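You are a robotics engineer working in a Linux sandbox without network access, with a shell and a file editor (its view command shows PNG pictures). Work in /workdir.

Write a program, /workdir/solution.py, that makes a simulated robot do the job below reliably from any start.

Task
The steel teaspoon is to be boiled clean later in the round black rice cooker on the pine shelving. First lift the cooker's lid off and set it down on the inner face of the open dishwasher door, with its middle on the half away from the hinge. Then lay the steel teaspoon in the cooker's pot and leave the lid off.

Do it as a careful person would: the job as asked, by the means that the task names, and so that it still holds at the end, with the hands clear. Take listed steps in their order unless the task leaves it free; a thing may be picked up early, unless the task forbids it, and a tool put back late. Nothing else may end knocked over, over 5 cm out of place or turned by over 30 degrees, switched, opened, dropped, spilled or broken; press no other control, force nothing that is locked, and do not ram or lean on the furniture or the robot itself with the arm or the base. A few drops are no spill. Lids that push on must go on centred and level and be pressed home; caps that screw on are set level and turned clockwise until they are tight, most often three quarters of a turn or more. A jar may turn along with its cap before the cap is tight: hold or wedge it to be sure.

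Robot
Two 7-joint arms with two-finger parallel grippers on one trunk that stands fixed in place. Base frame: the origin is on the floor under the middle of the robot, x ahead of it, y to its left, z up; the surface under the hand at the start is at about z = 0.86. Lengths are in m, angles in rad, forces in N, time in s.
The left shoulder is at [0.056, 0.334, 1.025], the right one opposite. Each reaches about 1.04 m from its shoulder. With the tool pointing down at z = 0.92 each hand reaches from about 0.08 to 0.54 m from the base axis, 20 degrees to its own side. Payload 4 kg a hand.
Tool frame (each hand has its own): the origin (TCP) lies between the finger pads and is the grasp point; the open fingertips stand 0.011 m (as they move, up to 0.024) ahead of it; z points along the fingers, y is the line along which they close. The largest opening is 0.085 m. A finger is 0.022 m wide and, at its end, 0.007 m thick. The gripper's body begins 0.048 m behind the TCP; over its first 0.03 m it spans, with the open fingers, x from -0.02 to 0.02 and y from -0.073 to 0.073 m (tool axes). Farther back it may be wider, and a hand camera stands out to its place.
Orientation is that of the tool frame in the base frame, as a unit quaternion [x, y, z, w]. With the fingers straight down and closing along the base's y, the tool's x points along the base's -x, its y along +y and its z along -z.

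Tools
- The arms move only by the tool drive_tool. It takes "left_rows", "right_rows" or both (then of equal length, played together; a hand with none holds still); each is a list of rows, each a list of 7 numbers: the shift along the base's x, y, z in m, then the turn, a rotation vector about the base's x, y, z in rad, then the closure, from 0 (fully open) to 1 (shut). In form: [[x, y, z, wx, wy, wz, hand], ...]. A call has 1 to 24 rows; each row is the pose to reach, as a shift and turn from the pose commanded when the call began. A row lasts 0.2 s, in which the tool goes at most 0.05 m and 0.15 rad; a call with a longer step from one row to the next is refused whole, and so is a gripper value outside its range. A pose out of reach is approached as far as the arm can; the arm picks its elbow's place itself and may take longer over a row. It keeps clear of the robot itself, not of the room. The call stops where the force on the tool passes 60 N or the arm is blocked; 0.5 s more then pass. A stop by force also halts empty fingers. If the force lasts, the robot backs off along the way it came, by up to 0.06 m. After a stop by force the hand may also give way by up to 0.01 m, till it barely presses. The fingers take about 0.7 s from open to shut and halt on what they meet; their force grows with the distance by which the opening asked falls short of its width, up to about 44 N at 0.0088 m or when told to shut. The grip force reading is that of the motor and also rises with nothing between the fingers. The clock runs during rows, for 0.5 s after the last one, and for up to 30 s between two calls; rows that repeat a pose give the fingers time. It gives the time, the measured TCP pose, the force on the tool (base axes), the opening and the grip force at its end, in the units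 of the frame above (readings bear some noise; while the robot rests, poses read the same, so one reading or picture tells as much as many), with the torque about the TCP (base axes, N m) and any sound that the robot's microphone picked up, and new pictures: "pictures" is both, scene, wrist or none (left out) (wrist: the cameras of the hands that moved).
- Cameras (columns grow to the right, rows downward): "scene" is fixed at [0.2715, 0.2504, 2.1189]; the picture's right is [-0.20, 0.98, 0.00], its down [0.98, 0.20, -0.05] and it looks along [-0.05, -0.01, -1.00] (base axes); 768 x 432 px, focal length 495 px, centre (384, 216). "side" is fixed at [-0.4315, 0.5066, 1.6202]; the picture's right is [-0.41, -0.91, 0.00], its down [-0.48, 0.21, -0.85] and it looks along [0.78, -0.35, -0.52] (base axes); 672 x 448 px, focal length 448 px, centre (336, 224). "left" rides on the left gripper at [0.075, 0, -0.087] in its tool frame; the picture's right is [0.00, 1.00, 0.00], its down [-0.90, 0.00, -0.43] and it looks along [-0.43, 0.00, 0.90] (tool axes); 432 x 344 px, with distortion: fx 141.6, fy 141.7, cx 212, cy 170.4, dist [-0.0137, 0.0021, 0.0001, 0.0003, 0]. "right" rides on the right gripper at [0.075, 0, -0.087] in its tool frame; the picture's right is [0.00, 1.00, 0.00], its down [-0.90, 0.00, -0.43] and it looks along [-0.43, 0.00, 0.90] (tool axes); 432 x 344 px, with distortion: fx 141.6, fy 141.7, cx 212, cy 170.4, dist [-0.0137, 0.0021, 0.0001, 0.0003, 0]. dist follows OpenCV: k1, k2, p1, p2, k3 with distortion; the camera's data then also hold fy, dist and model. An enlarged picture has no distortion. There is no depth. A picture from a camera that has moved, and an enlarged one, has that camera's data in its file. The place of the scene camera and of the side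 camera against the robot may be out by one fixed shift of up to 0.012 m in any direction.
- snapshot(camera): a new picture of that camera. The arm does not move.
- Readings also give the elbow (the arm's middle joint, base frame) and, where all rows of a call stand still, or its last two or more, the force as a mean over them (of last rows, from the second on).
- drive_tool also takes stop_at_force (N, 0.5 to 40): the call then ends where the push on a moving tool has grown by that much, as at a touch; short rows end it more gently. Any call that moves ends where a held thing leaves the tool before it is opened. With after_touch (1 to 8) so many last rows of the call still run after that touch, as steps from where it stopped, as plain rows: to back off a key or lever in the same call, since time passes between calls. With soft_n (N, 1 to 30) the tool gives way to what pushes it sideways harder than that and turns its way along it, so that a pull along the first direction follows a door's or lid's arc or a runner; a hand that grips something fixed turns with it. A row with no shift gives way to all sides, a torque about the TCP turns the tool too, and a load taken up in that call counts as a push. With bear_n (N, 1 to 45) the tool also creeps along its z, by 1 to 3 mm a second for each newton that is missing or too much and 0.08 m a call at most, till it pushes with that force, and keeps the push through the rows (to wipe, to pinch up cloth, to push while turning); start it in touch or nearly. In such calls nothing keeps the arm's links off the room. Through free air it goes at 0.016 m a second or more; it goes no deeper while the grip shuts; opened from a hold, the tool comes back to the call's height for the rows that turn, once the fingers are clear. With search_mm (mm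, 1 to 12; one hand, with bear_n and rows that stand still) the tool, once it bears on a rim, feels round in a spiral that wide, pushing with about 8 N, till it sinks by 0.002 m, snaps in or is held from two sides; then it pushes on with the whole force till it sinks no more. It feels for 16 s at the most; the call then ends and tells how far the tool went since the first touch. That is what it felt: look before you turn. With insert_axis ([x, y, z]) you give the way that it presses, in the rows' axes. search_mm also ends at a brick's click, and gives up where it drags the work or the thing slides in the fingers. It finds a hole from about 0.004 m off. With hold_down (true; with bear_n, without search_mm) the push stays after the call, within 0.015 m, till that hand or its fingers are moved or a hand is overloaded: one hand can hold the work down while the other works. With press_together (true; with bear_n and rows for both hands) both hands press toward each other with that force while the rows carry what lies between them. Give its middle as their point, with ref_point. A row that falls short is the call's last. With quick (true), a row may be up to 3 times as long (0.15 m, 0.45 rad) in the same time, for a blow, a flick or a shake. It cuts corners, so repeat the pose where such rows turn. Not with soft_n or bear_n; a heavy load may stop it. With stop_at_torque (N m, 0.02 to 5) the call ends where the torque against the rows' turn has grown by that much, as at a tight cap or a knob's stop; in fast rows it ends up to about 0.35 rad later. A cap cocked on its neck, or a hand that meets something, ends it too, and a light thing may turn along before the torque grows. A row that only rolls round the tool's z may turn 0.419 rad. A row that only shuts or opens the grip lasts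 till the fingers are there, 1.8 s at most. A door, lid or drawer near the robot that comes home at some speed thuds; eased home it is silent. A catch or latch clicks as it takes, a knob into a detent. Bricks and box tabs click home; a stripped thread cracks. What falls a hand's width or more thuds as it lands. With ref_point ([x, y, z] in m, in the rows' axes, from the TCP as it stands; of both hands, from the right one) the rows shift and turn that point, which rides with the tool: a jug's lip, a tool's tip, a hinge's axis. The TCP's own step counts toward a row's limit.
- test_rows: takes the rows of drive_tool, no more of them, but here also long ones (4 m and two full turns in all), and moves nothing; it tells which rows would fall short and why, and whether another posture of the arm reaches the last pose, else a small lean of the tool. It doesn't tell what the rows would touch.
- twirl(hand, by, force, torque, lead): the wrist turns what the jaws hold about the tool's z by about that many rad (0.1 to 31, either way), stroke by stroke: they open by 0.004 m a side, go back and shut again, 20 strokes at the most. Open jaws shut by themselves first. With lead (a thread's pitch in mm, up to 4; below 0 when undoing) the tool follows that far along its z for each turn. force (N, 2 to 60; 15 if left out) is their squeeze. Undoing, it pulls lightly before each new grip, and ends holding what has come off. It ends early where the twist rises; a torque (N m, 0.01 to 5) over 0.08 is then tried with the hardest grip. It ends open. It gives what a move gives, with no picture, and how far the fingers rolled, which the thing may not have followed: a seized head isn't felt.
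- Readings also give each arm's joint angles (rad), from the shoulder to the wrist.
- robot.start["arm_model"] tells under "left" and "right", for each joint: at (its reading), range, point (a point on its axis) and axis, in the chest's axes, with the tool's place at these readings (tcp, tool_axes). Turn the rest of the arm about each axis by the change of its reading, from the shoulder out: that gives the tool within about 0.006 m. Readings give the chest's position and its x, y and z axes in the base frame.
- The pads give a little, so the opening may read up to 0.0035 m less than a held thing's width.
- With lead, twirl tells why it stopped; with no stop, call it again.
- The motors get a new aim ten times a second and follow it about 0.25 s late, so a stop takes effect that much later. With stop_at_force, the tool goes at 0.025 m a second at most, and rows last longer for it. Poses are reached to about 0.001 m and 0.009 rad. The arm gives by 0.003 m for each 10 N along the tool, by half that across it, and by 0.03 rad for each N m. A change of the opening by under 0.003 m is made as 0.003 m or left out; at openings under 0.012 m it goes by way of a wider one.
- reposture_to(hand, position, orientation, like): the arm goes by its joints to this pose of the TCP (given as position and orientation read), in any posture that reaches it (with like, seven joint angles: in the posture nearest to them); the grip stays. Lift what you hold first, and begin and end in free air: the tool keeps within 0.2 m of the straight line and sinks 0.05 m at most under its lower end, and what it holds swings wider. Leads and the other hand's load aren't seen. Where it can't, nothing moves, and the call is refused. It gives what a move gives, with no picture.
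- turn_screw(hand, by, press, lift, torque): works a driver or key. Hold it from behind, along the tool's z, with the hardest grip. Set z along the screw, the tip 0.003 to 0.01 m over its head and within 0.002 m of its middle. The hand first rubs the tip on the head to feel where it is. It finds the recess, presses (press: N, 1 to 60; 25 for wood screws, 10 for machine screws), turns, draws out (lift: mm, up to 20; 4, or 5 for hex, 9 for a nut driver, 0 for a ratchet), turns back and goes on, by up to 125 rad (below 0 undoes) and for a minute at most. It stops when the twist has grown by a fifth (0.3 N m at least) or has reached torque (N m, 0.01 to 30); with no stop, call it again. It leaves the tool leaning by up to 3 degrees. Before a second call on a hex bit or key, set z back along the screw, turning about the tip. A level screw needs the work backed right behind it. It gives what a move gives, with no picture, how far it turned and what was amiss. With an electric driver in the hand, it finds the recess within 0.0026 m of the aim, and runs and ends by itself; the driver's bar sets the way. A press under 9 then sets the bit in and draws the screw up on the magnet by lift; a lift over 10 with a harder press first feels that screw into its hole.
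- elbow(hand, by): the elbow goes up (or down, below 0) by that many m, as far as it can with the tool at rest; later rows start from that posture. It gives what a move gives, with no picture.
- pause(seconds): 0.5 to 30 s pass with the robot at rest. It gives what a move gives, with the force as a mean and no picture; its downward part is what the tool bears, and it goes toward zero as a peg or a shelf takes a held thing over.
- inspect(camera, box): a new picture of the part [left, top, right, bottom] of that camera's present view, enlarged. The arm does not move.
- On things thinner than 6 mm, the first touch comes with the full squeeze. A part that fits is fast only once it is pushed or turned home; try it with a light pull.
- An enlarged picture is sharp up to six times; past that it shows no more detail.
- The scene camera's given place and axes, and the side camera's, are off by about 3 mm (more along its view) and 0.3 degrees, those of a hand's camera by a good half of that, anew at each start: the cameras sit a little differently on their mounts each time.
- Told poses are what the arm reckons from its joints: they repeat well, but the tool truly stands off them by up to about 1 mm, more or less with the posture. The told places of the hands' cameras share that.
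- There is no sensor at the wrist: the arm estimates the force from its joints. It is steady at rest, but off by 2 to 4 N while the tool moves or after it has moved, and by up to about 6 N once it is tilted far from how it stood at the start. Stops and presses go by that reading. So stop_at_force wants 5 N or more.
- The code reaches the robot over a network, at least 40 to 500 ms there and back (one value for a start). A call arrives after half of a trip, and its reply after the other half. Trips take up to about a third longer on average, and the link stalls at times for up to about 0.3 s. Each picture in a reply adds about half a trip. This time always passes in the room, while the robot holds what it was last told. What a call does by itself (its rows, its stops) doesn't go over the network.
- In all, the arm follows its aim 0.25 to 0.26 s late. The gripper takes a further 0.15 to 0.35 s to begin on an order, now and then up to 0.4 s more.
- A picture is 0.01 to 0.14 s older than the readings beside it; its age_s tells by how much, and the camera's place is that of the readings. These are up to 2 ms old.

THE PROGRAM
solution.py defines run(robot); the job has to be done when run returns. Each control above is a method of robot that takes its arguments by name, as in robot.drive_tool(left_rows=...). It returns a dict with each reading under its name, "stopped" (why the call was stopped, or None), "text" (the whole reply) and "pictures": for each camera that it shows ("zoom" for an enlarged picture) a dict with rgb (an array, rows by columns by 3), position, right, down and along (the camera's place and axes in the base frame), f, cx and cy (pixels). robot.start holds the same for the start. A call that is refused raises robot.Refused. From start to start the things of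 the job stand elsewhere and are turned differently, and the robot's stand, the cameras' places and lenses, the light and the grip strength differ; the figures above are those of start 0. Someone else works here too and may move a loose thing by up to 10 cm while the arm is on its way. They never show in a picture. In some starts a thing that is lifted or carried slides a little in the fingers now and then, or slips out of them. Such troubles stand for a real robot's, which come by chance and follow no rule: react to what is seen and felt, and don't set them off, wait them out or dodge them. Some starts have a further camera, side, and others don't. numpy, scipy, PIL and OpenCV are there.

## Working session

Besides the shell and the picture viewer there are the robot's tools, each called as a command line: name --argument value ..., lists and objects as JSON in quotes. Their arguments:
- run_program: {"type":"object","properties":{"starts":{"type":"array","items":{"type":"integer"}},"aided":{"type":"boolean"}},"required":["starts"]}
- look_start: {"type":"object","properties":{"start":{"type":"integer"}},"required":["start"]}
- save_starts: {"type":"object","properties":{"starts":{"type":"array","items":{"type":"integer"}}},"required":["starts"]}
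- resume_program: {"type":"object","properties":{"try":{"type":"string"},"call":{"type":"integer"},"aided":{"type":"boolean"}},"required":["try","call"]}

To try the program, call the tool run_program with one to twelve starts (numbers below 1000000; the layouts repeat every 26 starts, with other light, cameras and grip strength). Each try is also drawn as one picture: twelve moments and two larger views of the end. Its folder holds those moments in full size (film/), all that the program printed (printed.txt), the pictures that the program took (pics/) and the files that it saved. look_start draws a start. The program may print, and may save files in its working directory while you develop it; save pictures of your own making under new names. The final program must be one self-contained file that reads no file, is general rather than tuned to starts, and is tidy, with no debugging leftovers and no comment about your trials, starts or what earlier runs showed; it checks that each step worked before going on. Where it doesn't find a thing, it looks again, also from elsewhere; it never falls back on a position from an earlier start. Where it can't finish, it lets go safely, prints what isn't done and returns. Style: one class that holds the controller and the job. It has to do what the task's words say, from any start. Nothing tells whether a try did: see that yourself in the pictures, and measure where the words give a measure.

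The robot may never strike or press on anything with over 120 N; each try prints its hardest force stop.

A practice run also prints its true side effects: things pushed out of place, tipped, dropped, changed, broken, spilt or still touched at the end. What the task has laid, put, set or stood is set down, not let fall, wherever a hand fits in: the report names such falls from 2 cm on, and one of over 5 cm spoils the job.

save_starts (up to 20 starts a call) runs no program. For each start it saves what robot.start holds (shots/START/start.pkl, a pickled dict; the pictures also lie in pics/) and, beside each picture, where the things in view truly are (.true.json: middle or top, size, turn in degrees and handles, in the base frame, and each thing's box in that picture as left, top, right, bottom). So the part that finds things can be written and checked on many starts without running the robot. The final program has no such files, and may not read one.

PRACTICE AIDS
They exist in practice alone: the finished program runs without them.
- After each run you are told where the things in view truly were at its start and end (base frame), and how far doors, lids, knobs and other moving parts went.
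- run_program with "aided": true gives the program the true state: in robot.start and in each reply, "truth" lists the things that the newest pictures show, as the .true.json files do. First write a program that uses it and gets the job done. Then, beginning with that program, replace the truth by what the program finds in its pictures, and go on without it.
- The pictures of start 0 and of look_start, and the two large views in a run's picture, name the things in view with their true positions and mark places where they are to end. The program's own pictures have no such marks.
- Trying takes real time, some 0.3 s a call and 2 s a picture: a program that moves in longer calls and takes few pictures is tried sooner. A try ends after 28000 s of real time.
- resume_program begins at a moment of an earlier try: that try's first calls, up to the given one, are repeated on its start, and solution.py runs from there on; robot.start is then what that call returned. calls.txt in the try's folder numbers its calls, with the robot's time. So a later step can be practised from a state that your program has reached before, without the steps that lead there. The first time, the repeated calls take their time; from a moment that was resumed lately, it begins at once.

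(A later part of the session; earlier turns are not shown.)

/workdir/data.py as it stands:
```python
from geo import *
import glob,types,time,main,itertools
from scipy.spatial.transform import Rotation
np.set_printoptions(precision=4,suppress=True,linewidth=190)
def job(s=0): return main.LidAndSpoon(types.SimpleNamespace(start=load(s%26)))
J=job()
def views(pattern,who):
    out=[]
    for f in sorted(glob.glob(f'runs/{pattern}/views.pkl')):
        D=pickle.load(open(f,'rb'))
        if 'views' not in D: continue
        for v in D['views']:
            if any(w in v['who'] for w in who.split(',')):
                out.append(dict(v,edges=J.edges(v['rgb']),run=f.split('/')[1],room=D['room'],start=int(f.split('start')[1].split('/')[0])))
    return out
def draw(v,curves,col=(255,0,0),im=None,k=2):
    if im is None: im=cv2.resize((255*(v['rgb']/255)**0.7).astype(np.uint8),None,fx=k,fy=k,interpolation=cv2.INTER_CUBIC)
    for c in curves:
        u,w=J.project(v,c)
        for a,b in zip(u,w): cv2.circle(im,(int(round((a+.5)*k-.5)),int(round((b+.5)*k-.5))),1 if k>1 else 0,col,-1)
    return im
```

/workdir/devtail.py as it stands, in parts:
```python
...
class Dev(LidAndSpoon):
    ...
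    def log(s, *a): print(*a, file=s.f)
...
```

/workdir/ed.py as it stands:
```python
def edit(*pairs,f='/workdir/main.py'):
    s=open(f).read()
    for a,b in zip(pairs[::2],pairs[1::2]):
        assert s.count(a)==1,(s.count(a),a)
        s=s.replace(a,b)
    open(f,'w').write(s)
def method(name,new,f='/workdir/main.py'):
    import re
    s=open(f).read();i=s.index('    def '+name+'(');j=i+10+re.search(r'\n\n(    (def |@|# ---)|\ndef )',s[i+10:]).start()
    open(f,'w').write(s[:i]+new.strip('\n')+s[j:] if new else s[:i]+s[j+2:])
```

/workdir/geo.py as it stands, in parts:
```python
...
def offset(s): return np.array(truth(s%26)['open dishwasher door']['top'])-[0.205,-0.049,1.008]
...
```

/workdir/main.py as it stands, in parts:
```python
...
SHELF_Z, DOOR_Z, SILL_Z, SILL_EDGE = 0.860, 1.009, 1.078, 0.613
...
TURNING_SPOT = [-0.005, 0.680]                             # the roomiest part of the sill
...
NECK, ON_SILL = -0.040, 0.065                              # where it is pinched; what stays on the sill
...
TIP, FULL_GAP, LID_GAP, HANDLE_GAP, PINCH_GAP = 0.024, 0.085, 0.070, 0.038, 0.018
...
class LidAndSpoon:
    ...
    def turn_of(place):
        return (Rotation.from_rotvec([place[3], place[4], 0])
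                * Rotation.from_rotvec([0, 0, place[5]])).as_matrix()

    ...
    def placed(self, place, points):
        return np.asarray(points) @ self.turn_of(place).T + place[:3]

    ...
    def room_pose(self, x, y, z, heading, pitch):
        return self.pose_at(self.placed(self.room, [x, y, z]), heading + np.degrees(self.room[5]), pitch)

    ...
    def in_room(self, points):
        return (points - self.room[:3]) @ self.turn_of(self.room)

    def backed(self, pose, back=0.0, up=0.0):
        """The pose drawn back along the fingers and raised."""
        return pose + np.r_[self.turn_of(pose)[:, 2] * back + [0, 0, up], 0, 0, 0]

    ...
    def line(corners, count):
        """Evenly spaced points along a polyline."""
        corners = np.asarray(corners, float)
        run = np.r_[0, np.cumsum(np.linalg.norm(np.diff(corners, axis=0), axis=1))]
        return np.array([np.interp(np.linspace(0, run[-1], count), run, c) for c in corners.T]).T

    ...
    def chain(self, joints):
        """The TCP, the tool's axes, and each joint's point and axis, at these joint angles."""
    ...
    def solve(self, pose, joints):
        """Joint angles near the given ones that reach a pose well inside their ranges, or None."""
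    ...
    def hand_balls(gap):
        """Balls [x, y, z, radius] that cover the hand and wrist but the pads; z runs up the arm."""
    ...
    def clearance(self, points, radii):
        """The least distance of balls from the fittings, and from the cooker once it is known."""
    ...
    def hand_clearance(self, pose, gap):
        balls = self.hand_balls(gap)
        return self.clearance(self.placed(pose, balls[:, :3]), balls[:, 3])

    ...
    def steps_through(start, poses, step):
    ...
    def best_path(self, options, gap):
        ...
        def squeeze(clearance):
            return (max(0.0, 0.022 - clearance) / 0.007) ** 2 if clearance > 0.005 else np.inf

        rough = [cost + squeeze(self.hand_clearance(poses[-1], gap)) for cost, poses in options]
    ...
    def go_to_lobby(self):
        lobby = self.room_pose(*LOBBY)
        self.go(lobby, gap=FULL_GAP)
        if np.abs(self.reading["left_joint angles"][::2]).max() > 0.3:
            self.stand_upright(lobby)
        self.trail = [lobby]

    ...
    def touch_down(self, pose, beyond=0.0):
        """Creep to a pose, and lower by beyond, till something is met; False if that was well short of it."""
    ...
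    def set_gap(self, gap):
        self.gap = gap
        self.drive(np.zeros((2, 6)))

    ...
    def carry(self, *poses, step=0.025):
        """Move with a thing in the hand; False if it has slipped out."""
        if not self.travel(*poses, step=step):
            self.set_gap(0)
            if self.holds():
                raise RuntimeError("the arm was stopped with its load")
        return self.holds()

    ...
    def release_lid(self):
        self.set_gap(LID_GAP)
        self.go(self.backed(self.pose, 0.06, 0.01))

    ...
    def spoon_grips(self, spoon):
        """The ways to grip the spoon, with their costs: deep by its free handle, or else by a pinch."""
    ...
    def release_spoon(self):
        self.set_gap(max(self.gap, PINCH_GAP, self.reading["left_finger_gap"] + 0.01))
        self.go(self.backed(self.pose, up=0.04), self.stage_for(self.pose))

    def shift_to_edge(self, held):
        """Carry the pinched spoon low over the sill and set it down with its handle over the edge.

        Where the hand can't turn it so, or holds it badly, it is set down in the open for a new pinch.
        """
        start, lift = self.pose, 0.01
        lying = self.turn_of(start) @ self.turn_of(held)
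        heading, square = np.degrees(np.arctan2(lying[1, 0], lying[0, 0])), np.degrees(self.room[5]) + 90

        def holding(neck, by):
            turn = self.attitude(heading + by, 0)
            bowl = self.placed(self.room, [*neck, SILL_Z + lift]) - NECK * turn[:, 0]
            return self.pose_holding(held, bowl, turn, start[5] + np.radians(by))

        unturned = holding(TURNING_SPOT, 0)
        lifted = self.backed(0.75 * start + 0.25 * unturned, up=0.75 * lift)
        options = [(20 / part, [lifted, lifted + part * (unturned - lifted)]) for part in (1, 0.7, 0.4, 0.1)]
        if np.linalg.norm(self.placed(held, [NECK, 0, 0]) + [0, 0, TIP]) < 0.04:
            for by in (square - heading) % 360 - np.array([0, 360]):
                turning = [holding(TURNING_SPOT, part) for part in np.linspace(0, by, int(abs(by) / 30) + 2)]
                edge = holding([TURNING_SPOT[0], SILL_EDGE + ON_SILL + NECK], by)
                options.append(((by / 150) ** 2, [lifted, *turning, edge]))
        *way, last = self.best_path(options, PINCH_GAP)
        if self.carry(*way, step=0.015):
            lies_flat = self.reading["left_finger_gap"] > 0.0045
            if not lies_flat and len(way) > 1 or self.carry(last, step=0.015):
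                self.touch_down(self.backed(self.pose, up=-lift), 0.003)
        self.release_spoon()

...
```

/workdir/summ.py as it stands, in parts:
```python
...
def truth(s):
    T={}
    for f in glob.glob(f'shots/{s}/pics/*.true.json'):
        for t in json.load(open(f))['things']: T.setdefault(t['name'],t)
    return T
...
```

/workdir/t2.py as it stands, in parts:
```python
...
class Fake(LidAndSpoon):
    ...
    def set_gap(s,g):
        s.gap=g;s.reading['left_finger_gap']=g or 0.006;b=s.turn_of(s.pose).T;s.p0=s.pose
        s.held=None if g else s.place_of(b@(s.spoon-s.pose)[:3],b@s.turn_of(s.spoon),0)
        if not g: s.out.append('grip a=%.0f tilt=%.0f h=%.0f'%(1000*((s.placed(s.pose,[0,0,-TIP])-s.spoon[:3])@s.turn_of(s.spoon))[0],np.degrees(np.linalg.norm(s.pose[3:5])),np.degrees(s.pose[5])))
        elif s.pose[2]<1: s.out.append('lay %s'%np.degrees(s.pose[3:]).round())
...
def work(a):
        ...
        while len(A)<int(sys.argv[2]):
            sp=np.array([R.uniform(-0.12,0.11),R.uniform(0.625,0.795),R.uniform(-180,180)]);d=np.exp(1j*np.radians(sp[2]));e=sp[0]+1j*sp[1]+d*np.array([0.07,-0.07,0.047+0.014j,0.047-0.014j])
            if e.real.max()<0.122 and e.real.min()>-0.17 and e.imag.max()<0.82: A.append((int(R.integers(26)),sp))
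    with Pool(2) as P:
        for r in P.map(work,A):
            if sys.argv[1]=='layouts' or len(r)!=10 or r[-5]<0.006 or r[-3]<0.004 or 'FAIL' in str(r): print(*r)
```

```bash
cd /workdir && python3 - <<'EOF'
from ed import *
edit('''            sp=np.array([R.uniform(-0.12,0.11),R.uniform(0.625,0.795),R.uniform(-180,180)]);d''','''            n=int(R.integers(26));t=truth(n)['teaspoon'];m=R.uniform(0.05,0.1)*np.exp(1j*R.uniform(0,6.283))
            sp=np.r_[(np.array(t['centre'])-offset(n)-[0.281,-0.049,0])[:2]+[m.real,m.imag],t['yaw']+R.normal(0,10)];d''',
'''e.imag.max()<0.82: A.append((int(R.integers(26)),sp))''','''e.imag.max()<0.83 and sp[1]>0.63: A.append((n,sp))''',
'''s.out.append('grip a=%.0f tilt=%.0f h=%.0f'%(''','''s.out.append('g p%.0f r%.0f a=%.0f t%.0f h%.0f'%(*np.degrees(np.arcsin(s.turn_of(s.pose)[2,:2])),''',
'''len(r)!=10 or r[-5]<0.006 or r[-3]<0.004 or''','''len(r)>11 or r[-5]<0.003 or int(r[2].split(' t')[-1].split()[0].replace('here','99'))>19 or''',f='t2.py')
EOF
time python3 t2.py sweep 200 | sed 's/g p-\?0 r-\?0 a=-80 t0 h-90 lay \[[^]]*\]/OK/; s/  */ /g' | cut -c1-170
```

```text
8 [ 0.009 0.772 -126.886] g p28 r7 a=-40 t29 h55 g p0 r0 a=-40 t0 h53 OK 0.019 grip_spoon 0.005 shift_to_edge 1.3
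5 [ -0.093 0.752 -50.913] g p-16 r-12 a=-41 t20 h-49 g p-8 r-8 a=-41 t11 h-50 g p-0 r0 a=-40 t0 h-51 OK 0.013 grip_spoon 0.008 shift_to_edge 1.3
18 [ -0.016 0.763 139.296] g p-16 r12 a=-39 t20 h-42 OK 0.017 grip_spoon 0.008 shift_to_edge 0.7
5 [ -0.095 0.63 -67.547] g p-16 r-19 a=-40 t25 h-65 g p-16 r-8 a=-41 t18 h-66 g p-0 r0 a=-40 t0 h-68 OK 0.008 release_spoon 0.008 shift_to_edge 1.3
15 [ 0.083 0.672 114.263] g p-12 r-16 a=-40 t20 h116 g p-0 r0 a=-40 t0 h-66 OK 0.012 grip_spoon 0.009 shift_to_edge 0.9
9 [ 0.015 0.765 52.703] g p20 r4 a=-69 t20 h53 OK 0.014 shift_to_edge 0.004 shift_to_edge 0.7
17 [ 0.027 0.752 -4.878] g p12 r16 a=-40 t20 h-3 g p-0 r0 a=-40 t0 h-5 OK 0.018 grip_spoon 0.008 shift_to_edge 0.9
6 [ -0.101 0.704 118.188] g p24 r11 a=-100 t27 h121 g p-4 r-16 a=-40 t16 h-61 g p4 r4 a=-40 t6 h118 OK 0.006 release_spoon 0.008 shift_to_edge 1.2
11 [ 0.013 0.768 124.787] g p-16 r12 a=-39 t20 h-57 OK 0.013 grip_spoon 0.003 shift_to_edge 0.7
11 [ -0.06 0.665 122.384] g p-16 r-12 a=-39 t20 h-56 FAIL the hand has no room to get there 0.014 grip_spoon 1.0 0.3
16 [ 0.015 0.78 155.629] g p16 r-23 a=-40 t29 h152 g p-0 r0 a=-40 t0 h-24 OK 0.013 grip_spoon 0.008 shift_to_edge 0.9
11 [ -0.109 0.744 114.903] g p-16 r-19 a=-40 t25 h-62 FAIL the hand has no room to get there 0.007 grip_spoon 1.0 0.3
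25 [ -0.1 0.733 -94.991] g p4 r-20 a=-40 t20 h-96 g p4 r-12 a=-40 t13 h-95 g p0 r0 a=-40 t0 h85 OK 0.007 grip_spoon 0.008 shift_to_edge 1.3
15 [-0.087 0.712 94.482] g p0 r-20 a=-40 t20 h-86 g p0 r-12 a=-40 t12 h-86 g p0 r0 a=-40 t0 h94 OK 0.009 release_spoon 0.008 shift_to_edge 1.4
9 [-0.112 0.749 43.884] g p-4 r24 a=-40 t24 h43 g p0 r4 a=-40 t4 h44 OK 0.006 grip_spoon -0.008 shift_to_edge 0.9
9 [-0.009 0.783 22.197] g p16 r23 a=-40 t29 h26 g p0 r0 a=-40 t0 h22 OK 0.01 grip_spoon 0.008 shift_to_edge 0.9
9 [-0.085 0.766 37.799] g p4 r24 a=-40 t24 h39 g p0 r0 a=-40 t0 h38 OK 0.009 grip_spoon 0.008 shift_to_edge 0.9
17 [ -0.091 0.709 -24.394] g p-20 r-4 a=-41 t20 h-24 g p-8 r-0 a=-41 t8 h-24 OK 0.008 release_spoon -0.005 shift_to_edge 0.9
16 [ -0.055 0.768 151.06 ] g p-16 r15 a=-40 t22 h-31 OK 0.013 grip_spoon 0.008 shift_to_edge 0.6
14 [ -0.118 0.695 -113.76 ] g p-4 r24 a=-70 t24 h65 FAIL the hand has no room to get there 0.006 grip_spoon 1.0 0.3
16 [ 0.019 0.787 156.579] g p-16 r23 a=-40 t29 h-27 g p-0 r0 a=-40 t0 h-23 OK 0.006 grip_spoon 0.005 shift_to_edge 1.0
17 [ -0.001 0.806 -10.333] FAIL the hand has no room to get there 0.032 go_to 1.0 0.2
25 [ -0.067 0.663 -82.271] g p-12 r-20 a=-40 t23 h-80 FAIL the hand has no room to get there 0.015 grip_spoon 1.0 0.3
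14 [ -0.104 0.683 -112.309] g p-16 r19 a=-40 t25 h65 FAIL the hand has no room to get there 0.002 grip_spoon 1.0 0.3
14 [ -0.115 0.641 -88.177] g p-20 r-30 a=-39 t37 h-82 FAIL the hand has no room to get there 0.005 grip_spoon 1.0 0.3
8 [ 0.054 0.634 -121.268] g p-4 r-0 a=-41 t4 h-121 FAIL the hand has no room to get there 0.032 go_to 1.0 0.3
15 [-0.059 0.652 98.709] g p-8 r-16 a=-40 t18 h-80 g p0 r12 a=-40 t12 h99 g p-0 r0 a=-40 t0 h-81 OK 0.008 release_spoon 0.016 shift_to_edge 1.2
23 [ 0.09 0.689 105.349] g p-8 r-24 a=-40 t25 h107 g p-4 r-12 a=-40 t13 h106 OK 0.013 grip_spoon 0.008 shift_to_edge 0.9
25 [ 0.024 0.757 -97.72 ] g p-8 r0 a=-41 t8 h-98 FAIL short release_spoon 0.014 shift_to_edge 0.004 shift_to_edge 0.3
8 [ 0.046 0.77 -128.769] g p28 r11 a=-40 t30 h54 g p0 r0 a=-40 t0 h51 OK 0.013 grip_spoon 0.007 shift_to_edge 1.4
24 [ -0.11 0.68 128.834] g p-16 r-8 a=-99 t18 h-50 g p-12 r-8 a=-39 t14 h-50 g p-0 r0 a=-40 t0 h-51 OK 0.011 release_spoon 0.002 shift_to_edge 1.5
14 [ -0.096 0.732 -103.56 ] g p-0 r-24 a=-40 t24 h-104 FAIL the hand has no room to get there 0.011 grip_spoon 1.0 0.3
6 [ -0.069 0.681 117.678] g p12 r12 a=-69 t17 h119 g p-8 r-12 a=-40 t14 h-61 g p0 r0 a=-40 t0 h118 OK 0.006 release_spoon 0.013 shift_to_edge 1.3
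6 [ -0.134 0.743 106.07 ] FAIL the hand has no room to get there 0.032 go_to 1.0 0.2
9 [-0.111 0.756 40.883] g p-4 r28 a=-40 t28 h40 g p0 r4 a=-40 t4 h41 OK 0.01 grip_spoon -0.008 shift_to_edge 0.9
20 [ -0.089 0.729 136.273] g p-16 r-12 a=-39 t20 h-42 g p-4 r-8 a=-40 t9 h-43 OK 0.008 grip_spoon 0.008 shift_to_edge 1.0
6 [-0.101 0.721 99.358] g p-4 r-20 a=-40 t20 h-80 g p-0 r-16 a=-40 t16 h-81 g p-0 r-4 a=-40 t4 h-81 OK 0.002 grip_spoon 0.008 shift_to_edge 1.4
14 [ -0.121 0.674 -109.416] g p-12 r23 a=-70 t27 h68 FAIL the hand has no room to get there 0.003 grip_spoon 1.0 0.3
11 [ -0.081 0.668 126.16 ] g p-20 r-4 a=-69 t20 h-53 g p-0 r0 a=-40 t0 h-54 OK 0.016 grip_spoon 0.008 shift_to_edge 1.0
17 [-0.018 0.778 -4.206] g p-4 r24 a=-40 t24 h-5 g p-0 r0 a=-40 t0 h-4 OK 0.009 grip_spoon 0.008 shift_to_edge 1.0
14 [ -0.111 0.688 -100.541] g p4 r-24 a=-70 t24 h-101 FAIL the hand has no room to get there 0.004 grip_spoon 1.0 0.4
17 [ 0.037 0.765 -25.886] g p4 r20 a=-40 t20 h-25 g p-0 r0 a=-40 t0 h-26 OK 0.01 grip_spoon 0.008 shift_to_edge 1.0
25 [ -0.103 0.7 -89.497] g p8 r-24 a=-40 t25 h-91 FAIL the hand has no room to get there 0.003 grip_spoon 1.0 0.4
12 [ 0.057 0.763 142.372] g p12 r-20 a=-40 t23 h140 g p0 r0 a=-40 t0 h142 OK 0.007 shift_to_edge 0.008 shift_to_edge 0.9
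1 [ 0.065 0.738 -116.03 ] g p-20 r8 a=-41 t21 h-117 g p0 r0 a=-40 t0 h64 OK 0.004 shift_to_edge 0.008 shift_to_edge 1.2
17 [ -0.097 0.651 -32.007] g p-24 r-7 a=-41 t25 h-30 FAIL the hand has no room to get there 0.015 grip_spoon 1.0 0.3
1 [ -0.084 0.694 -112.046] g p-12 r16 a=-40 t20 h66 g p-8 r8 a=-39 t11 h67 g p0 r0 a=-40 t0 h68 OK 0.007 release_spoon 0.008 shift_to_edge 1.4
17 [ 0.047 0.773 -36.31 ] g p12 r-20 a=-40 t23 h142 g p-0 r0 a=-40 t0 h-36 OK 0.009 shift_to_edge 0.008 shift_to_edge 1.0
8 [ -0.032 0.769 -123.55 ] g p24 r11 a=-40 t27 h59 g p0 r0 a=-40 t0 h56 OK 0.014 grip_spoon 0.005 shift_to_edge 1.2
17 [ -0.049 0.78 -29.045] g p-16 r19 a=-40 t25 h-32 g p-0 r0 a=-40 t0 h-29 OK 0.015 grip_spoon 0.008 shift_to_edge 0.9
real	1m16.001s
user	2m29.333s
sys	0m0.151s
```

```bash
cd /workdir && cat > t3.py <<'EOF'
# why a plan fails: python3 t3.py n,x,y,yaw ...
from t2 import *
class Why(Fake):
    def why(s,poses,gap):
        q=np.array(s.reading['left_joint angles']);worst=(9,)
        for k,p in enumerate(s.steps_through(s.pose,poses,0.025)):
            q0=q;q=s.solve(p,q)
            if q is None: return 'reach',k,q0.round(2)
            sh,el,wr=s.chain(q)[2][[1,3,5]];B=s.hand_balls(gap)
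            P=np.vstack([s.placed(p,B[:,:3]),el,s.line([sh,el,wr],24)]);R=np.r_[B[:,3],0.07,[0.048]*24]
            for i in range(len(P)): worst=min(worst,(round(float(s.clearance(P[i:i+1],R[i])),4),k,i if i<len(B) else 'arm%d'%(i-len(B)),s.in_room(P[i]).round(3).tolist()),key=lambda w:w[0])
        return worst
    def best_path(s,options,gap):
        try: return super().best_path(options,gap)
        except RuntimeError:
            for c,p in sorted(options,key=lambda o:-s.hand_clearance(o[1][-1],gap))[:1]+options[3:4]: print('   ',round(c,1),s.why(p,gap))
            raise
import t2;t2.Fake=Why
for a in sys.argv[1:]:
    n,*sp=map(float,a.split(','));print(*work((int(n),np.array(sp))))
print(np.array(J.arm['range']).T)
EOF
python3 t3.py 11,-0.06,0.665,122.4 11,-0.109,0.744,114.9 14,-0.118,0.695,-113.8 25,-0.067,0.663,-82.3 14,-0.104,0.683,-112.3 8,0.054,0.634,-121.3 25,0.024,0.757,-97.7 14,-0.096,0.732,-103.6 25,-0.103,0.7,-89.5 17,-0.097,0.651,-32
```

```text
    4.8 ('reach', 47, array([-0.2 , -0.17,  0.57,  1.82,  0.21,  1.15, -2.87]))
    200.0 (0.0036, 1, 5, [0.061, 0.636, 1.408])
11 [ -0.06    0.665 122.4  ] g p-16 r-12 a=-39 t20 h-56 FAIL the hand has no room to get there 0.014 grip_spoon 1.0  0.5
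    200.0 (-0.0008, 2, 5, [0.063, 0.697, 1.398])
    200.0 (-0.0008, 2, 5, [0.063, 0.697, 1.398])
11 [ -0.109   0.744 114.9  ] g p-16 r-19 a=-40 t25 h-62 FAIL the hand has no room to get there 0.007 grip_spoon 1.0  0.4
    200.0 (0.0006, 2, 5, [0.061, 0.678, 1.4])
    200.0 (0.0006, 2, 5, [0.061, 0.678, 1.4])
14 [  -0.118    0.695 -113.8  ] g p-4 r24 a=-70 t24 h65 FAIL the hand has no room to get there 0.006 grip_spoon 1.0  0.4
    200.0 (0.0018, 1, 5, [0.076, 0.614, 1.403])
    200.0 (0.0018, 1, 5, [0.076, 0.614, 1.403])
25 [ -0.067   0.663 -82.3  ] g p-12 r-20 a=-40 t23 h-80 FAIL the hand has no room to get there 0.014 grip_spoon 1.0  0.4
    1.8 ('reach', 11, array([-0.68,  0.48,  0.35,  1.1 , -0.02,  1.99, -0.52]))
    200.0 (-0.0029, 2, 5, [0.065, 0.714, 1.398])
14 [  -0.104    0.683 -112.3  ] g p-16 r19 a=-40 t25 h65 FAIL the hand has no room to get there 0.002 grip_spoon 1.0  0.5
    50.0 ('reach', 1, array([ 0.06,  0.08,  0.93,  1.59, -0.06,  1.43,  2.99]))
    200.0 ('reach', 1, array([ 0.06,  0.08,  0.93,  1.59, -0.06,  1.43,  2.99]))
8 [   0.054    0.634 -121.3  ] g p-4 r0 a=-41 t4 h-121 FAIL the hand has no room to get there 0.032 go_to 1.0  0.4
25 [  0.024   0.757 -97.7  ] g p-8 r0 a=-41 t8 h-98 FAIL short release_spoon 0.014 shift_to_edge 0.004 shift_to_edge 0.4
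    200.0 (-0.0018, 2, 5, [0.064, 0.678, 1.4])
    200.0 (-0.0018, 2, 5, [0.064, 0.678, 1.4])
14 [  -0.096    0.732 -103.6  ] g p-0 r-24 a=-40 t24 h-104 FAIL the hand has no room to get there 0.012 grip_spoon 1.0  0.5
    200.0 (-0.0024, 2, 5, [0.064, 0.732, 1.398])
    200.0 (-0.0024, 2, 5, [0.064, 0.732, 1.398])
25 [ -0.103   0.7   -89.5  ] g p8 r-24 a=-40 t25 h-91 FAIL the hand has no room to get there 0.003 grip_spoon 1.0  0.5
    200.0 (-0.005, 2, 5, [0.075, 0.626, 1.397])
    200.0 (-0.005, 2, 5, [0.075, 0.626, 1.397])
17 [ -0.097   0.651 -32.   ] g p-24 r-7 a=-41 t25 h-30 FAIL the hand has no room to get there 0.015 grip_spoon 1.0  0.4
[[-3.0543 -2.1991 -3.0543  0.0349 -3.0543 -2.042  -3.0543]
 [ 3.0543  2.1991  3.0543  2.5307  3.0543  2.042   3.0543]]
```

```bash
cd /workdir && python3 - <<'EOF'
from ed import *
edit('''            return (max(0.0, 0.022 - clearance) / 0.007) ** 2 if clearance > 0.005 else np.inf
''','''            lack = np.maximum(np.array([0.022, 0.006]) - clearance, 0) / [0.007, 0.0003]
            return lack @ lack if clearance > 0 else np.inf
''',
'''        unturned = holding(TURNING_SPOT, 0)
        lifted = self.backed(0.75 * start + 0.25 * unturned, up=0.75 * lift)
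        options = [(20 / part, [lifted, lifted + part * (unturned - lifted)]) for part in (1, 0.7, 0.4, 0.1)]
''','''        def toward(pose, part):
            return self.backed(start + part * (pose - start), up=(1 - part) * lift)

        unturned = holding(TURNING_SPOT, 0)
        upright = np.r_[self.placed(self.room, [*TURNING_SPOT, SILL_Z + TIP + lift]), 0, 0, start[5]]
        options = [(cost / part, [toward(pose, 0.25), toward(pose, part)])
                   for cost, pose in ((20, unturned), (35, upright)) for part in (1, 0.75, 0.5, 0.3)]
''',
'''[lifted, *turning, edge]''','''[toward(unturned, 0.25), *turning, edge]''')
EOF
sed -i 's/>19 or/>29 or/' t2.py; time python3 t2.py sweep 300 | sed 's/g p-\?0 r-\?0 a=-80 t0 h-90 lay \[[^]]*\]/OK/; s/  */ /g' | cut -c1-170
```

```text
23 [ 0.072 0.679 94.692] g p4 r16 a=-40 t16 h-85 FAIL short shift_to_edge 0.007 shift_to_edge 0.009 shift_to_edge 0.4
17 [ -0.001 0.806 -10.333] g p20 r-30 a=-39 t37 h164 g p-0 r0 a=-40 t0 h-10 OK 0.001 grip_spoon 0.008 shift_to_edge 1.2
14 [ -0.104 0.683 -112.309] g p-16 r19 a=-40 t25 h65 g p0 r0 a=-40 t0 h68 OK 0.002 grip_spoon -0.005 shift_to_edge 1.2
14 [ -0.115 0.641 -88.177] g p-24 r-29 a=-38 t39 h-81 g p-0 r0 a=-40 t0 h-88 OK 0.006 grip_spoon -0.026 shift_to_edge 1.2
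8 [ 0.054 0.634 -121.268] g p-4 r-0 a=-41 t4 h-121 FAIL short shift_to_edge 0.032 go_to 0.008 shift_to_edge 0.4
25 [ 0.024 0.757 -97.72 ] g p-8 r0 a=-41 t8 h-98 FAIL short release_spoon 0.014 shift_to_edge 0.004 shift_to_edge 0.4
8 [ 0.046 0.77 -128.769] g p28 r11 a=-40 t30 h54 g p0 r0 a=-40 t0 h51 OK 0.013 grip_spoon 0.007 shift_to_edge 1.7
6 [ -0.134 0.743 106.07 ] g p-0 r-28 a=-100 t28 h-74 FAIL the hand has no room to get there -0.007 grip_spoon 1.0 0.5
6 [-0.101 0.721 99.358] g p-4 r-20 a=-40 t20 h-80 g p-0 r0 a=-40 t0 h-81 OK 0.002 grip_spoon 0.005 shift_to_edge 1.2
24 [-0.105 0.676 95.885] g p16 r27 a=-101 t32 h100 g p-4 r-0 a=-39 t4 h-84 OK 0.01 shift_to_edge -0.023 shift_to_edge 1.5
0 [ 0.1 0.733 -91.41 ] g p16 r-27 a=-39 t32 h85 g p0 r0 a=-40 t0 h89 OK 0.01 grip_spoon -0.016 shift_to_edge 1.3
17 [ -0.077 0.8 -10.023] g p-20 r30 a=-39 t37 h-16 g p-0 r0 a=-40 t0 h-10 OK 0.007 grip_spoon 0.003 shift_to_edge 1.0
real	2m22.686s
user	4m36.853s
sys	0m0.283s
```

```bash
cd /workdir && cat > faketail.py <<'EOF'

class Faked(Dev):
    TARGET = {-107: (-0.096, .732, -104), -52: (-0.097, .651, -32), -120: (.009, .772, -127), -51: (-0.018, .778, -4), 102: (.09, .689, 105), 112: (-0.06, .665, 122)}
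    key = None; lid_done = False; dropped = False
    def shift_to_edge(s, held):
        if s.key is not None: return super().shift_to_edge(held)
        s.key = min(s.TARGET, key=lambda k: abs(k - s.yaw0)); x, y, yaw = s.TARGET[s.key]
        sp = np.r_[s.placed(s.room, [x, y, SILL_Z]), 0, 0, np.radians(yaw)]; sp[:3] = s.placed(sp, [0.0475, 0, 0])
        up = s.backed(s.pose, up=0.012)
        way = s.best_path([(c, [up, s.backed(g, up=0.012)]) for c, g in s.spoon_grips(sp) if abs(g[5] - up[5]) < 1.5 and abs(((s.placed(g, [0, 0, -TIP]) - sp[:3]) @ s.turn_of(sp))[0] - NECK) < 0.01], PINCH_GAP)
        s.log('    FAKE move'); s.carry(*way, step=0.01); s.touch_down(s.backed(s.pose, up=-0.012)); s.release_spoon()
    def find_spoon(s):
        r = super().find_spoon()
        if not hasattr(s, 'yaw0'): s.yaw0 = s.T['teaspoon']['yaw']
        return r
    def carry_lid(s):
        off = {-83: (-0.015, 0.01), 0: (-0.035, -0.01)}.get(round(s.T['rice cooker lid']['yaw']))
        if off and not s.lid_done:
            s.lid_done = True; s.log('    FAKE lid drop')
            s.carry(s.backed(s.pose, up=0.022), s.pose + [*off, 0.022, 0, 0, 0], step=0.008); s.release_lid()
        else: super().carry_lid()
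    def carry_to_pot(s, held):
        if s.key == 102 and not s.dropped:
            s.dropped = True; s.log('    FAKE spoon drop'); s.spoon_carried = s.spoon_fell = True
            y = 0.46 if s.in_room(s.pot[:3])[1] < 0.38 else 0.27
            s.carry(s.backed(s.pose, up=0.03), s.room_pose(0.05, 0.47, 1.13, -45, 10), s.room_pose(0.15, 0.4, 1.1, 0, 35), s.room_pose(0.235, y, 1.0, 0, 25))
            s.set_gap(0.022); s.go_to_lobby()
        else: super().carry_to_pot(held)
Dev = Faked
EOF
cat main.py devtail.py faketail.py > solution.py
```

```text
(no output)
```

run_program --starts '[14,5,8,10,15,24]' --aided true

```text
start 14: the program ran to its end; ended at 237 s after 111 calls; force stops 0; side effects: none; picture: runs/016_start14/film.png
truly, at the start (base frame, m): rice cooker lid middle [0.621, 0.39, 1.01], turned 77.0 degrees; open dishwasher door top [0.205, -0.049, 1.008], turned 0.0 degrees; teaspoon middle [0.232, 0.61, 1.085], turned -107.0 degrees; towel roll middle [0.566, -0.27, 1.051]; vinegar mister button middle [0.653, -0.38, 0.981], slid to -0.0 (shut 0.0, open 0.004); vinegar mister cap middle [0.653, -0.38, 0.978], turned -70.0 degrees; wooden scrubbing brush middle [0.49, -0.52, 0.907], turned 0.0 degrees; dishwasher door middle [0.281, -0.05, 0.987], turned to 89.0 degrees (shut 0.0, open 89.0); sugar jar middle [0.517, 0.312, 1.511], turned -90.0 degrees; sump cover middle [0.535, -0.077, 0.987], turned 0.0 degrees; rice jar middle [0.506, 0.442, 1.509], turned -90.0 degrees; water mister cap middle [0.684, -0.429, 0.978], turned -70.0 degrees; vinegar mister middle [0.653, -0.38, 0.915], turned -70.0 degrees; potted plant middle [0.024, 0.609, 1.185], turned 0.0 degrees; lid middle [0.48, -0.172, 0.812], turned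 0.0 degrees; tub light button middle [0.479, -0.034, 1.336], slid to -0.0 (shut 0.0, open 0.002)
truly, at the end (base frame, m): rice cooker lid middle [0.229, -0.055, 1.041], turned 6.0 degrees; open dishwasher door top [0.205, -0.049, 1.008], turned 0.0 degrees; teaspoon middle [0.622, 0.383, 0.922], turned -177.0 degrees; cooker top [0.619, 0.387, 0.915], turned 78.0 degrees; towel roll middle [0.566, -0.27, 1.051]; vinegar mister button middle [0.653, -0.38, 0.981], slid to -0.0 (shut 0.0, open 0.004); vinegar mister cap middle [0.653, -0.38, 0.978], turned -70.0 degrees; wooden scrubbing brush middle [0.49, -0.52, 0.907], turned 0.0 degrees; dishwasher door middle [0.281, -0.049, 0.987], turned to 89.0 degrees (shut 0.0, open 89.0); sump cover middle [0.535, -0.077, 0.987], turned 0.0 degrees; water mister cap middle [0.684, -0.429, 0.978], turned -70.0 degrees; sugar jar middle [0.517, 0.312, 1.511], turned -90.0 degrees; vinegar mister middle [0.653, -0.38, 0.915], turned -70.0 degrees; rice cooker middle [0.619, 0.387, 0.922], turned 78.0 degrees; lid middle [0.48, -0.172, 0.812], turned 0.0 degrees; turmeric jar lid middle [0.501, 0.263, 0.809], turned to -0.0 degrees (shut 0.0, open 150.0)
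truly, parts that move: vinegar mister button slides from 0 (shut) to 4 (open) mm: -0 at the start, -0 to -0 on the way, -0 at the end; dishwasher door turns from 0 (shut) to 89 (open) degrees: 89 at the start, 89 to 89 on the way, 89 at the end; tub light button slides from 0 (shut) to 2 (open) mm: -0 at the start, -0 to -0 on the way, -0 at the end; turmeric jar lid turns from 0 (shut) to 150 (open) degrees: -0 at the start, -0 to -0 on the way, -0 at the end; turmeric jar clip turns from 0 (shut) to 80 (open) degrees: -0 at the start, -0 to -0 on the way, -0 at the end; herbs jar lid turns from 0 (shut) to 150 (open) degrees: -0 at the start, -0 to -0 on the way, -0 at the end; water tank slides from 0 (shut) to 200 (open) mm: 0 at the start, 0 to 0 on the way, 0 at the end; chilli jar lid turns from 0 (shut) to 150 (open) degrees: -0 at the start, -0 to -0 on the way, -0 at the end
Done: the lid is on the dishwasher door and the teaspoon is in the pot.

start 5: the program ran to its end; ended at 241 s after 124 calls; force stops 0; side effects: none; picture: runs/016_start5/film.png
truly, at the start (base frame, m): rice cooker lid middle [0.62, 0.32, 1.01], turned -83.0 degrees; open dishwasher door top [0.205, -0.049, 1.008], turned 0.0 degrees; teaspoon middle [0.248, 0.647, 1.085], turned -52.0 degrees; towel roll middle [0.566, -0.27, 1.051]; vinegar mister button middle [0.653, -0.38, 0.981], slid to -0.0 (shut 0.0, open 0.004); vinegar mister cap middle [0.653, -0.38, 0.978], turned -70.0 degrees; wooden scrubbing brush middle [0.49, -0.52, 0.907], turned 0.0 degrees; dishwasher door middle [0.281, -0.05, 0.987], turned to 89.0 degrees (shut 0.0, open 89.0); sugar jar middle [0.517, 0.312, 1.511], turned -90.0 degrees; sump cover middle [0.535, -0.077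, 0.987], turned 0.0 degrees; rice jar middle [0.506, 0.442, 1.509], turned -90.0 degrees; water mister cap middle [0.684, -0.429, 0.978], turned -70.0 degrees; vinegar mister middle [0.653, -0.38, 0.915], turned -70.0 degrees; potted plant middle [0.024, 0.609, 1.185], turned 0.0 degrees; tub light button middle [0.479, -0.034, 1.336], slid to -0.0 (shut 0.0, open 0.002); water tank middle [0.527, -0.049, 0.905], slid to 0.0 (shut 0.0, open 0.2)
truly, at the end (base frame, m): rice cooker lid middle [0.227, -0.041, 1.041], turned -147.0 degrees; open dishwasher door top [0.205, -0.049, 1.008], turned 0.0 degrees; teaspoon middle [0.623, 0.318, 0.922], turned 177.0 degrees; cooker top [0.62, 0.321, 0.915], turned -83.0 degrees; towel roll middle [0.566, -0.27, 1.051]; rice cooker heat dial middle [0.511, 0.308, 0.912], turned to 210.0 degrees (shut 210.0, open 0.0); vinegar mister button middle [0.653, -0.38, 0.981], slid to -0.0 (shut 0.0, open 0.004); vinegar mister cap middle [0.653, -0.38, 0.978], turned -70.0 degrees; wooden scrubbing brush middle [0.49, -0.52, 0.907], turned 0.0 degrees; dishwasher door middle [0.281, -0.049, 0.987], turned to 89.0 degrees (shut 0.0, open 89.0); sump cover middle [0.535, -0.077, 0.987], turned 0.0 degrees; water mister cap middle [0.684, -0.429, 0.978], turned -70.0 degrees; rice cooker middle [0.62, 0.321, 0.922], turned -83.0 degrees; sugar jar middle [0.517, 0.312, 1.511], turned -90.0 degrees; vinegar mister middle [0.653, -0.38, 0.915], turned -70.0 degrees; turmeric jar lid middle [0.501, 0.263, 0.809], turned to -0.0 degrees (shut 0.0, open 150.0)
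truly, parts that move: vinegar mister button slides from 0 (shut) to 4 (open) mm: -0 at the start, -0 to -0 on the way, -0 at the end; dishwasher door turns from 0 (shut) to 89 (open) degrees: 89 at the start, 89 to 89 on the way, 89 at the end; tub light button slides from 0 (shut) to 2 (open) mm: -0 at the start, -0 to -0 on the way, -0 at the end; water tank slides from 0 (shut) to 200 (open) mm: 0 at the start, 0 to 0 on the way, 0 at the end; rice cooker heat dial turns from 210 (shut) to 0 (open) degrees: 210 at the start, 210 to 210 on the way, 210 at the end; turmeric jar lid turns from 0 (shut) to 150 (open) degrees: -0 at the start, -0 to -0 on the way, -0 at the end
Done: the lid is on the dishwasher door and the teaspoon is in the pot.

start 8: the program ran to its end; ended at 238 s after 123 calls; force stops 0; side effects: none; picture: runs/016_start8/film.png
truly, at the start (base frame, m): rice cooker lid middle [0.583, 0.424, 1.01], turned 0.0 degrees; open dishwasher door top [0.205, -0.049, 1.008], turned 0.0 degrees; teaspoon middle [0.293, 0.661, 1.085], turned -120.0 degrees; towel roll middle [0.566, -0.27, 1.051]; sugar jar middle [0.517, 0.312, 1.511], turned -90.0 degrees; vinegar mister button middle [0.653, -0.38, 0.981], slid to -0.0 (shut 0.0, open 0.004); vinegar mister cap middle [0.653, -0.38, 0.978], turned -70.0 degrees; wooden scrubbing brush middle [0.49, -0.52, 0.907], turned 0.0 degrees; rice jar middle [0.506, 0.442, 1.509], turned -90.0 degrees; dishwasher door middle [0.281, -0.05, 0.987], turned to 89.0 degrees (shut 0.0, open 89.0); sump cover middle [0.535, -0.077, 0.987], turned 0.0 degrees; water mister button middle [0.684, -0.429, 0.981], slid to -0.0 (shut 0.0, open 0.004); water mister cap middle [0.684,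 -0.429, 0.978], turned -70.0 degrees; vinegar mister middle [0.653, -0.38, 0.915], turned -70.0 degrees; lentils jar middle [0.533, 0.152, 1.526], turned -88.0 degrees; sugar jar clip middle [0.452, 0.312, 1.585], turned to -0.0 degrees (shut 0.0, open 80.0)
truly, at the end (base frame, m): rice cooker lid middle [0.227, -0.047, 1.041], turned -80.0 degrees; open dishwasher door top [0.205, -0.049, 1.008], turned 0.0 degrees; teaspoon middle [0.585, 0.425, 0.922], turned -170.0 degrees; cooker top [0.583, 0.424, 0.915], turned 0.0 degrees; towel roll middle [0.566, -0.27, 1.051]; vinegar mister button middle [0.653, -0.38, 0.981], slid to -0.0 (shut 0.0, open 0.004); vinegar mister cap middle [0.653, -0.38, 0.978], turned -70.0 degrees; wooden scrubbing brush middle [0.49, -0.52, 0.907], turned 0.0 degrees; dishwasher door middle [0.281, -0.049, 0.987], turned to 89.0 degrees (shut 0.0, open 89.0); rice cooker heat dial middle [0.583, 0.314, 0.912], turned to 210.0 degrees (shut 210.0, open 0.0); sump cover middle [0.535, -0.077, 0.987], turned 0.0 degrees; rice cooker middle [0.583, 0.424, 0.922], turned 0.0 degrees; water mister button middle [0.684, -0.429, 0.981], slid to -0.0 (shut 0.0, open 0.004); water mister cap middle [0.684, -0.429, 0.978], turned -70.0 degrees; sugar jar middle [0.517, 0.312, 1.511], turned -90.0 degrees; vinegar mister middle [0.653, -0.38, 0.915], turned -70.0 degrees
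truly, parts that move: vinegar mister button slides from 0 (shut) to 4 (open) mm: -0 at the start, -0 to -0 on the way, -0 at the end; dishwasher door turns from 0 (shut) to 89 (open) degrees: 89 at the start, 89 to 89 on the way, 89 at the end; water mister button slides from 0 (shut) to 4 (open) mm: -0 at the start, -0 to -0 on the way, -0 at the end; sugar jar clip turns from 0 (shut) to 80 (open) degrees: -0 at the start, -0 to -0 on the way, -0 at the end; tub light button slides from 0 (shut) to 2 (open) mm: -0 at the start, -0 to -0 on the way, -0 at the end; rice cooker heat dial turns from 210 (shut) to 0 (open) degrees: 210 at the start, 210 to 210 on the way, 210 at the end; water tank slides from 0 (shut) to 200 (open) mm: 0 at the start, 0 to 0 on the way, 0 at the end
Done: the lid is on the dishwasher door and the teaspoon is in the pot.

start 10: the program ran to its end; ended at 283 s after 118 calls; force stops 0; side effects: none; picture: runs/016_start10/film.png
truly, at the start (base frame, m): rice cooker lid middle [0.551, 0.352, 1.01], turned -107.0 degrees; open dishwasher door top [0.205, 0.001, 1.008], turned 0.0 degrees; teaspoon middle [0.306, 0.74, 1.085], turned -51.0 degrees; towel roll middle [0.566, -0.22, 1.051]; wooden scrubbing brush middle [0.49, -0.47, 0.907], turned 0.0 degrees; sugar jar middle [0.517, 0.362, 1.511], turned -90.0 degrees; vinegar mister button middle [0.653, -0.33, 0.981], slid to -0.0 (shut 0.0, open 0.004); vinegar mister cap middle [0.653, -0.33, 0.978], turned -70.0 degrees; water mister cap middle [0.684, -0.379, 0.978], turned -70.0 degrees; lentils jar middle [0.533, 0.202, 1.526], turned -88.0 degrees; rice jar middle [0.506, 0.492, 1.509], turned -90.0 degrees; vinegar mister middle [0.653, -0.33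, 0.915], turned -70.0 degrees; rice cooker heat dial middle [0.447, 0.385, 0.912], turned to 210.0 degrees (shut 210.0, open 0.0); sugar jar clip middle [0.452, 0.362, 1.585], turned to -0.0 degrees (shut 0.0, open 80.0); sump cover middle [0.535, -0.027, 0.987], turned 0.0 degrees; dishwasher door middle [0.281, 0.0, 0.987], turned to 89.0 degrees (shut 0.0, open 89.0)
truly, at the end (base frame, m): rice cooker lid middle [0.23, 0.006, 1.041], turned -172.0 degrees; open dishwasher door top [0.205, 0.001, 1.008], turned 0.0 degrees; teaspoon middle [0.555, 0.349, 0.922], turned -179.0 degrees; cooker top [0.551, 0.352, 0.915], turned -107.0 degrees; towel roll middle [0.566, -0.22, 1.051]; rice cooker heat dial middle [0.447, 0.385, 0.912], turned to 210.0 degrees (shut 210.0, open 0.0); wooden scrubbing brush middle [0.49, -0.47, 0.907], turned 0.0 degrees; rice cooker middle [0.551, 0.352, 0.922], turned -107.0 degrees; vinegar mister button middle [0.653, -0.33, 0.981], slid to -0.0 (shut 0.0, open 0.004); vinegar mister cap middle [0.653, -0.33, 0.978], turned -70.0 degrees; water mister cap middle [0.684, -0.379, 0.978], turned -70.0 degrees; sugar jar middle [0.517, 0.362, 1.511], turned -90.0 degrees; vinegar mister middle [0.653, -0.33, 0.915], turned -70.0 degrees; sump cover middle [0.535, -0.027, 0.987], turned 0.0 degrees; dishwasher door middle [0.281, 0.001, 0.987], turned to 89.0 degrees (shut 0.0, open 89.0); turmeric jar lid middle [0.501, 0.313, 0.809], turned to -0.0 degrees (shut 0.0, open 150.0)
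truly, parts that move: vinegar mister button slides from 0 (shut) to 4 (open) mm: -0 at the start, -0 to -0 on the way, -0 at the end; rice cooker heat dial turns from 210 (shut) to 0 (open) degrees: 210 at the start, 210 to 210 on the way, 210 at the end; sugar jar clip turns from 0 (shut) to 80 (open) degrees: -0 at the start, -0 to -0 on the way, -0 at the end; dishwasher door turns from 0 (shut) to 89 (open) degrees: 89 at the start, 89 to 89 on the way, 89 at the end; turmeric jar lid turns from 0 (shut) to 150 (open) degrees: -0 at the start, -0 to -0 on the way, -0 at the end; herbs jar lid turns from 0 (shut) to 150 (open) degrees: -0 at the start, -0 to -0 on the way, -0 at the end; turmeric jar clip turns from 0 (shut) to 80 (open) degrees: -0 at the start, -0 to -0 on the way, -0 at the end; herbs jar clip turns from 0 (shut) to 80 (open) degrees: -0 at the start, -0 to -0 on the way, -0 at the end
Done: the lid is on the dishwasher door and the teaspoon is in the pot.

start 15: the program ran to its end; ended at 320 s after 165 calls; force stops 0; side effects: teaspoon was dropped, not set down; teaspoon was let fall 10 cm into its place; picture: runs/016_start15/film.png
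truly, at the start (base frame, m): rice cooker lid middle [0.571, 0.312, 1.01], turned 35.0 degrees; open dishwasher door top [0.205, -0.049, 1.008], turned 0.0 degrees; teaspoon middle [0.277, 0.608, 1.084], turned 102.0 degrees; towel roll middle [0.566, -0.27, 1.051]; sugar jar middle [0.517, 0.312, 1.511], turned -90.0 degrees; vinegar mister button middle [0.653, -0.38, 0.981], slid to -0.0 (shut 0.0, open 0.004); vinegar mister cap middle [0.653, -0.38, 0.978], turned -70.0 degrees; wooden scrubbing brush middle [0.49, -0.52, 0.907], turned 0.0 degrees; dishwasher door middle [0.281, -0.05, 0.987], turned to 89.0 degrees (shut 0.0, open 89.0); rice jar middle [0.506, 0.442, 1.509], turned -90.0 degrees; sump cover middle [0.535, -0.077, 0.987], turned 0.0 degrees; water mister cap middle [0.684, -0.429, 0.978], turned -70.0 degrees; vinegar mister middle [0.653, -0.38, 0.915], turned -70.0 degrees; lid middle [0.48, -0.172, 0.812], turned 0.0 degrees; rice jar clip middle [0.45, 0.442, 1.582], turned to -0.0 degrees (shut 0.0, open 80.0); water tank middle [0.527, -0.049, 0.905], slid to 0.0 (shut 0.0, open 0.2)
truly, at the end (base frame, m): rice cooker lid middle [0.23, -0.046, 1.041], turned -28.0 degrees; open dishwasher door top [0.205, -0.049, 1.008], turned 0.0 degrees; teaspoon middle [0.507, 0.417, 0.888], turned 180.0 degrees; cooker top [0.571, 0.313, 0.915], turned 35.0 degrees; towel roll middle [0.566, -0.27, 1.051]; vinegar mister cap middle [0.653, -0.38, 0.978], turned -70.0 degrees; wooden scrubbing brush middle [0.49, -0.52, 0.907], turned 0.0 degrees; rice cooker middle [0.571, 0.313, 0.922], turned 35.0 degrees; dishwasher door middle [0.281, -0.049, 0.987], turned to 89.0 degrees (shut 0.0, open 89.0); sump cover middle [0.535, -0.077, 0.987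], turned 0.0 degrees; water mister cap middle [0.684, -0.429, 0.978], turned -70.0 degrees; sugar jar middle [0.517, 0.312, 1.511], turned -90.0 degrees; vinegar mister middle [0.653, -0.38, 0.915], turned -70.0 degrees; lid middle [0.48, -0.172, 0.812], turned 0.0 degrees; turmeric jar lid middle [0.501, 0.263, 0.809], turned to -0.0 degrees (shut 0.0, open 150.0); rice cooker heat dial middle [0.634, 0.223, 0.912], turned to 210.0 degrees (shut 210.0, open 0.0)
truly, parts that move: vinegar mister button slides from 0 (shut) to 4 (open) mm: -0 at the start, -0 to -0 on the way, -0 at the end; dishwasher door turns from 0 (shut) to 89 (open) degrees: 89 at the start, 89 to 89 on the way, 89 at the end; rice jar clip turns from 0 (shut) to 80 (open) degrees: -0 at the start, -0 to -0 on the way, -0 at the end; water tank slides from 0 (shut) to 200 (open) mm: 0 at the start, 0 to 0 on the way, 0 at the end; turmeric jar lid turns from 0 (shut) to 150 (open) degrees: -0 at the start, -0 to -0 on the way, -0 at the end; rice cooker heat dial turns from 210 (shut) to 0 (open) degrees: 210 at the start, 210 to 210 on the way, 210 at the end; herbs jar lid turns from 0 (shut) to 150 (open) degrees: -0 at the start, -0 to -0 on the way, -0 at the end; turmeric jar clip turns from 0 (shut) to 80 (open) degrees: -0 at the start, -0 to -0 on the way, -0 at the end
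Not done: the teaspoon is not in the pot, because the teaspoon was not found.

start 24: the program ran to its end; ended at 243 s after 126 calls; force stops 0; side effects: none; picture: runs/016_start24/film.png
truly, at the start (base frame, m): rice cooker lid middle [0.835, 0.421, 1.01], turned -91.0 degrees; open dishwasher door top [0.355, 0.001, 1.008], turned 0.0 degrees; teaspoon middle [0.412, 0.658, 1.085], turned 112.0 degrees; dishwasher door middle [0.431, 0.0, 0.987], turned to 89.0 degrees (shut 0.0, open 89.0); towel roll middle [0.716, -0.22, 1.051]; wooden scrubbing brush middle [0.64, -0.47, 0.907], turned 0.0 degrees; potted plant middle [0.174, 0.659, 1.185], turned 0.0 degrees; sugar jar middle [0.667, 0.362, 1.511], turned -90.0 degrees; rice jar middle [0.656, 0.492, 1.509], turned -90.0 degrees
truly, at the end (base frame, m): rice cooker lid middle [0.381, 0.005, 1.041], turned -143.0 degrees; open dishwasher door top [0.355, 0.001, 1.008], turned 0.0 degrees; teaspoon middle [0.838, 0.425, 0.922], turned -169.0 degrees; cooker top [0.835, 0.421, 0.915], turned -91.0 degrees; rice cooker heat dial middle [0.725, 0.422, 0.912], turned to 210.0 degrees (shut 210.0, open 0.0); sugar jar middle [0.667, 0.362, 1.511], turned -90.0 degrees; dishwasher door middle [0.431, 0.001, 0.987], turned to 89.0 degrees (shut 0.0, open 89.0); towel roll middle [0.716, -0.22, 1.051]; wooden scrubbing brush middle [0.64, -0.47, 0.907], turned 0.0 degrees; dishwasher filter middle [0.685, 0.091, 0.98], turned 0.0 degrees; turmeric jar clip middle [0.616, 0.293, 0.787], turned to -0.0 degrees (shut 0.0, open 80.0); rice jar middle [0.656, 0.492, 1.509], turned -90.0 degrees; rice cooker middle [0.835, 0.421, 0.922], turned -91.0 degrees; herbs jar clip middle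 [0.612, 0.216, 0.787], turned to -0.0 degrees (shut 0.0, open 80.0); turmeric jar middle [0.647, 0.311, 0.766], turned -60.0 degrees; potted plant middle [0.174, 0.659, 1.185], turned 0.0 degrees
truly, parts that move: dishwasher door turns from 0 (shut) to 89 (open) degrees: 89 at the start, 89 to 89 on the way, 89 at the end; water tank slides from 0 (shut) to 200 (open) mm: 0 at the start, 0 to 0 on the way, 0 at the end; rice cooker heat dial turns from 210 (shut) to 0 (open) degrees: 210 at the start, 210 to 210 on the way, 210 at the end; chickpea jar lid turns from 0 (shut) to 150 (open) degrees: -0 at the start, -0 to -0 on the way, -0 at the end; spray arm hub turns from 0 (shut) to 360 (open) degrees: -0 at the start, -0 to -0 on the way, 0 at the end; turmeric jar clip turns from 0 (shut) to 80 (open) degrees: -0 at the start, -0 to -0 on the way, -0 at the end; herbs jar clip turns from 0 (shut) to 80 (open) degrees: -0 at the start, -0 to -0 on the way, -0 at the end
Done: the lid is on the dishwasher door and the teaspoon is in the pot.
```

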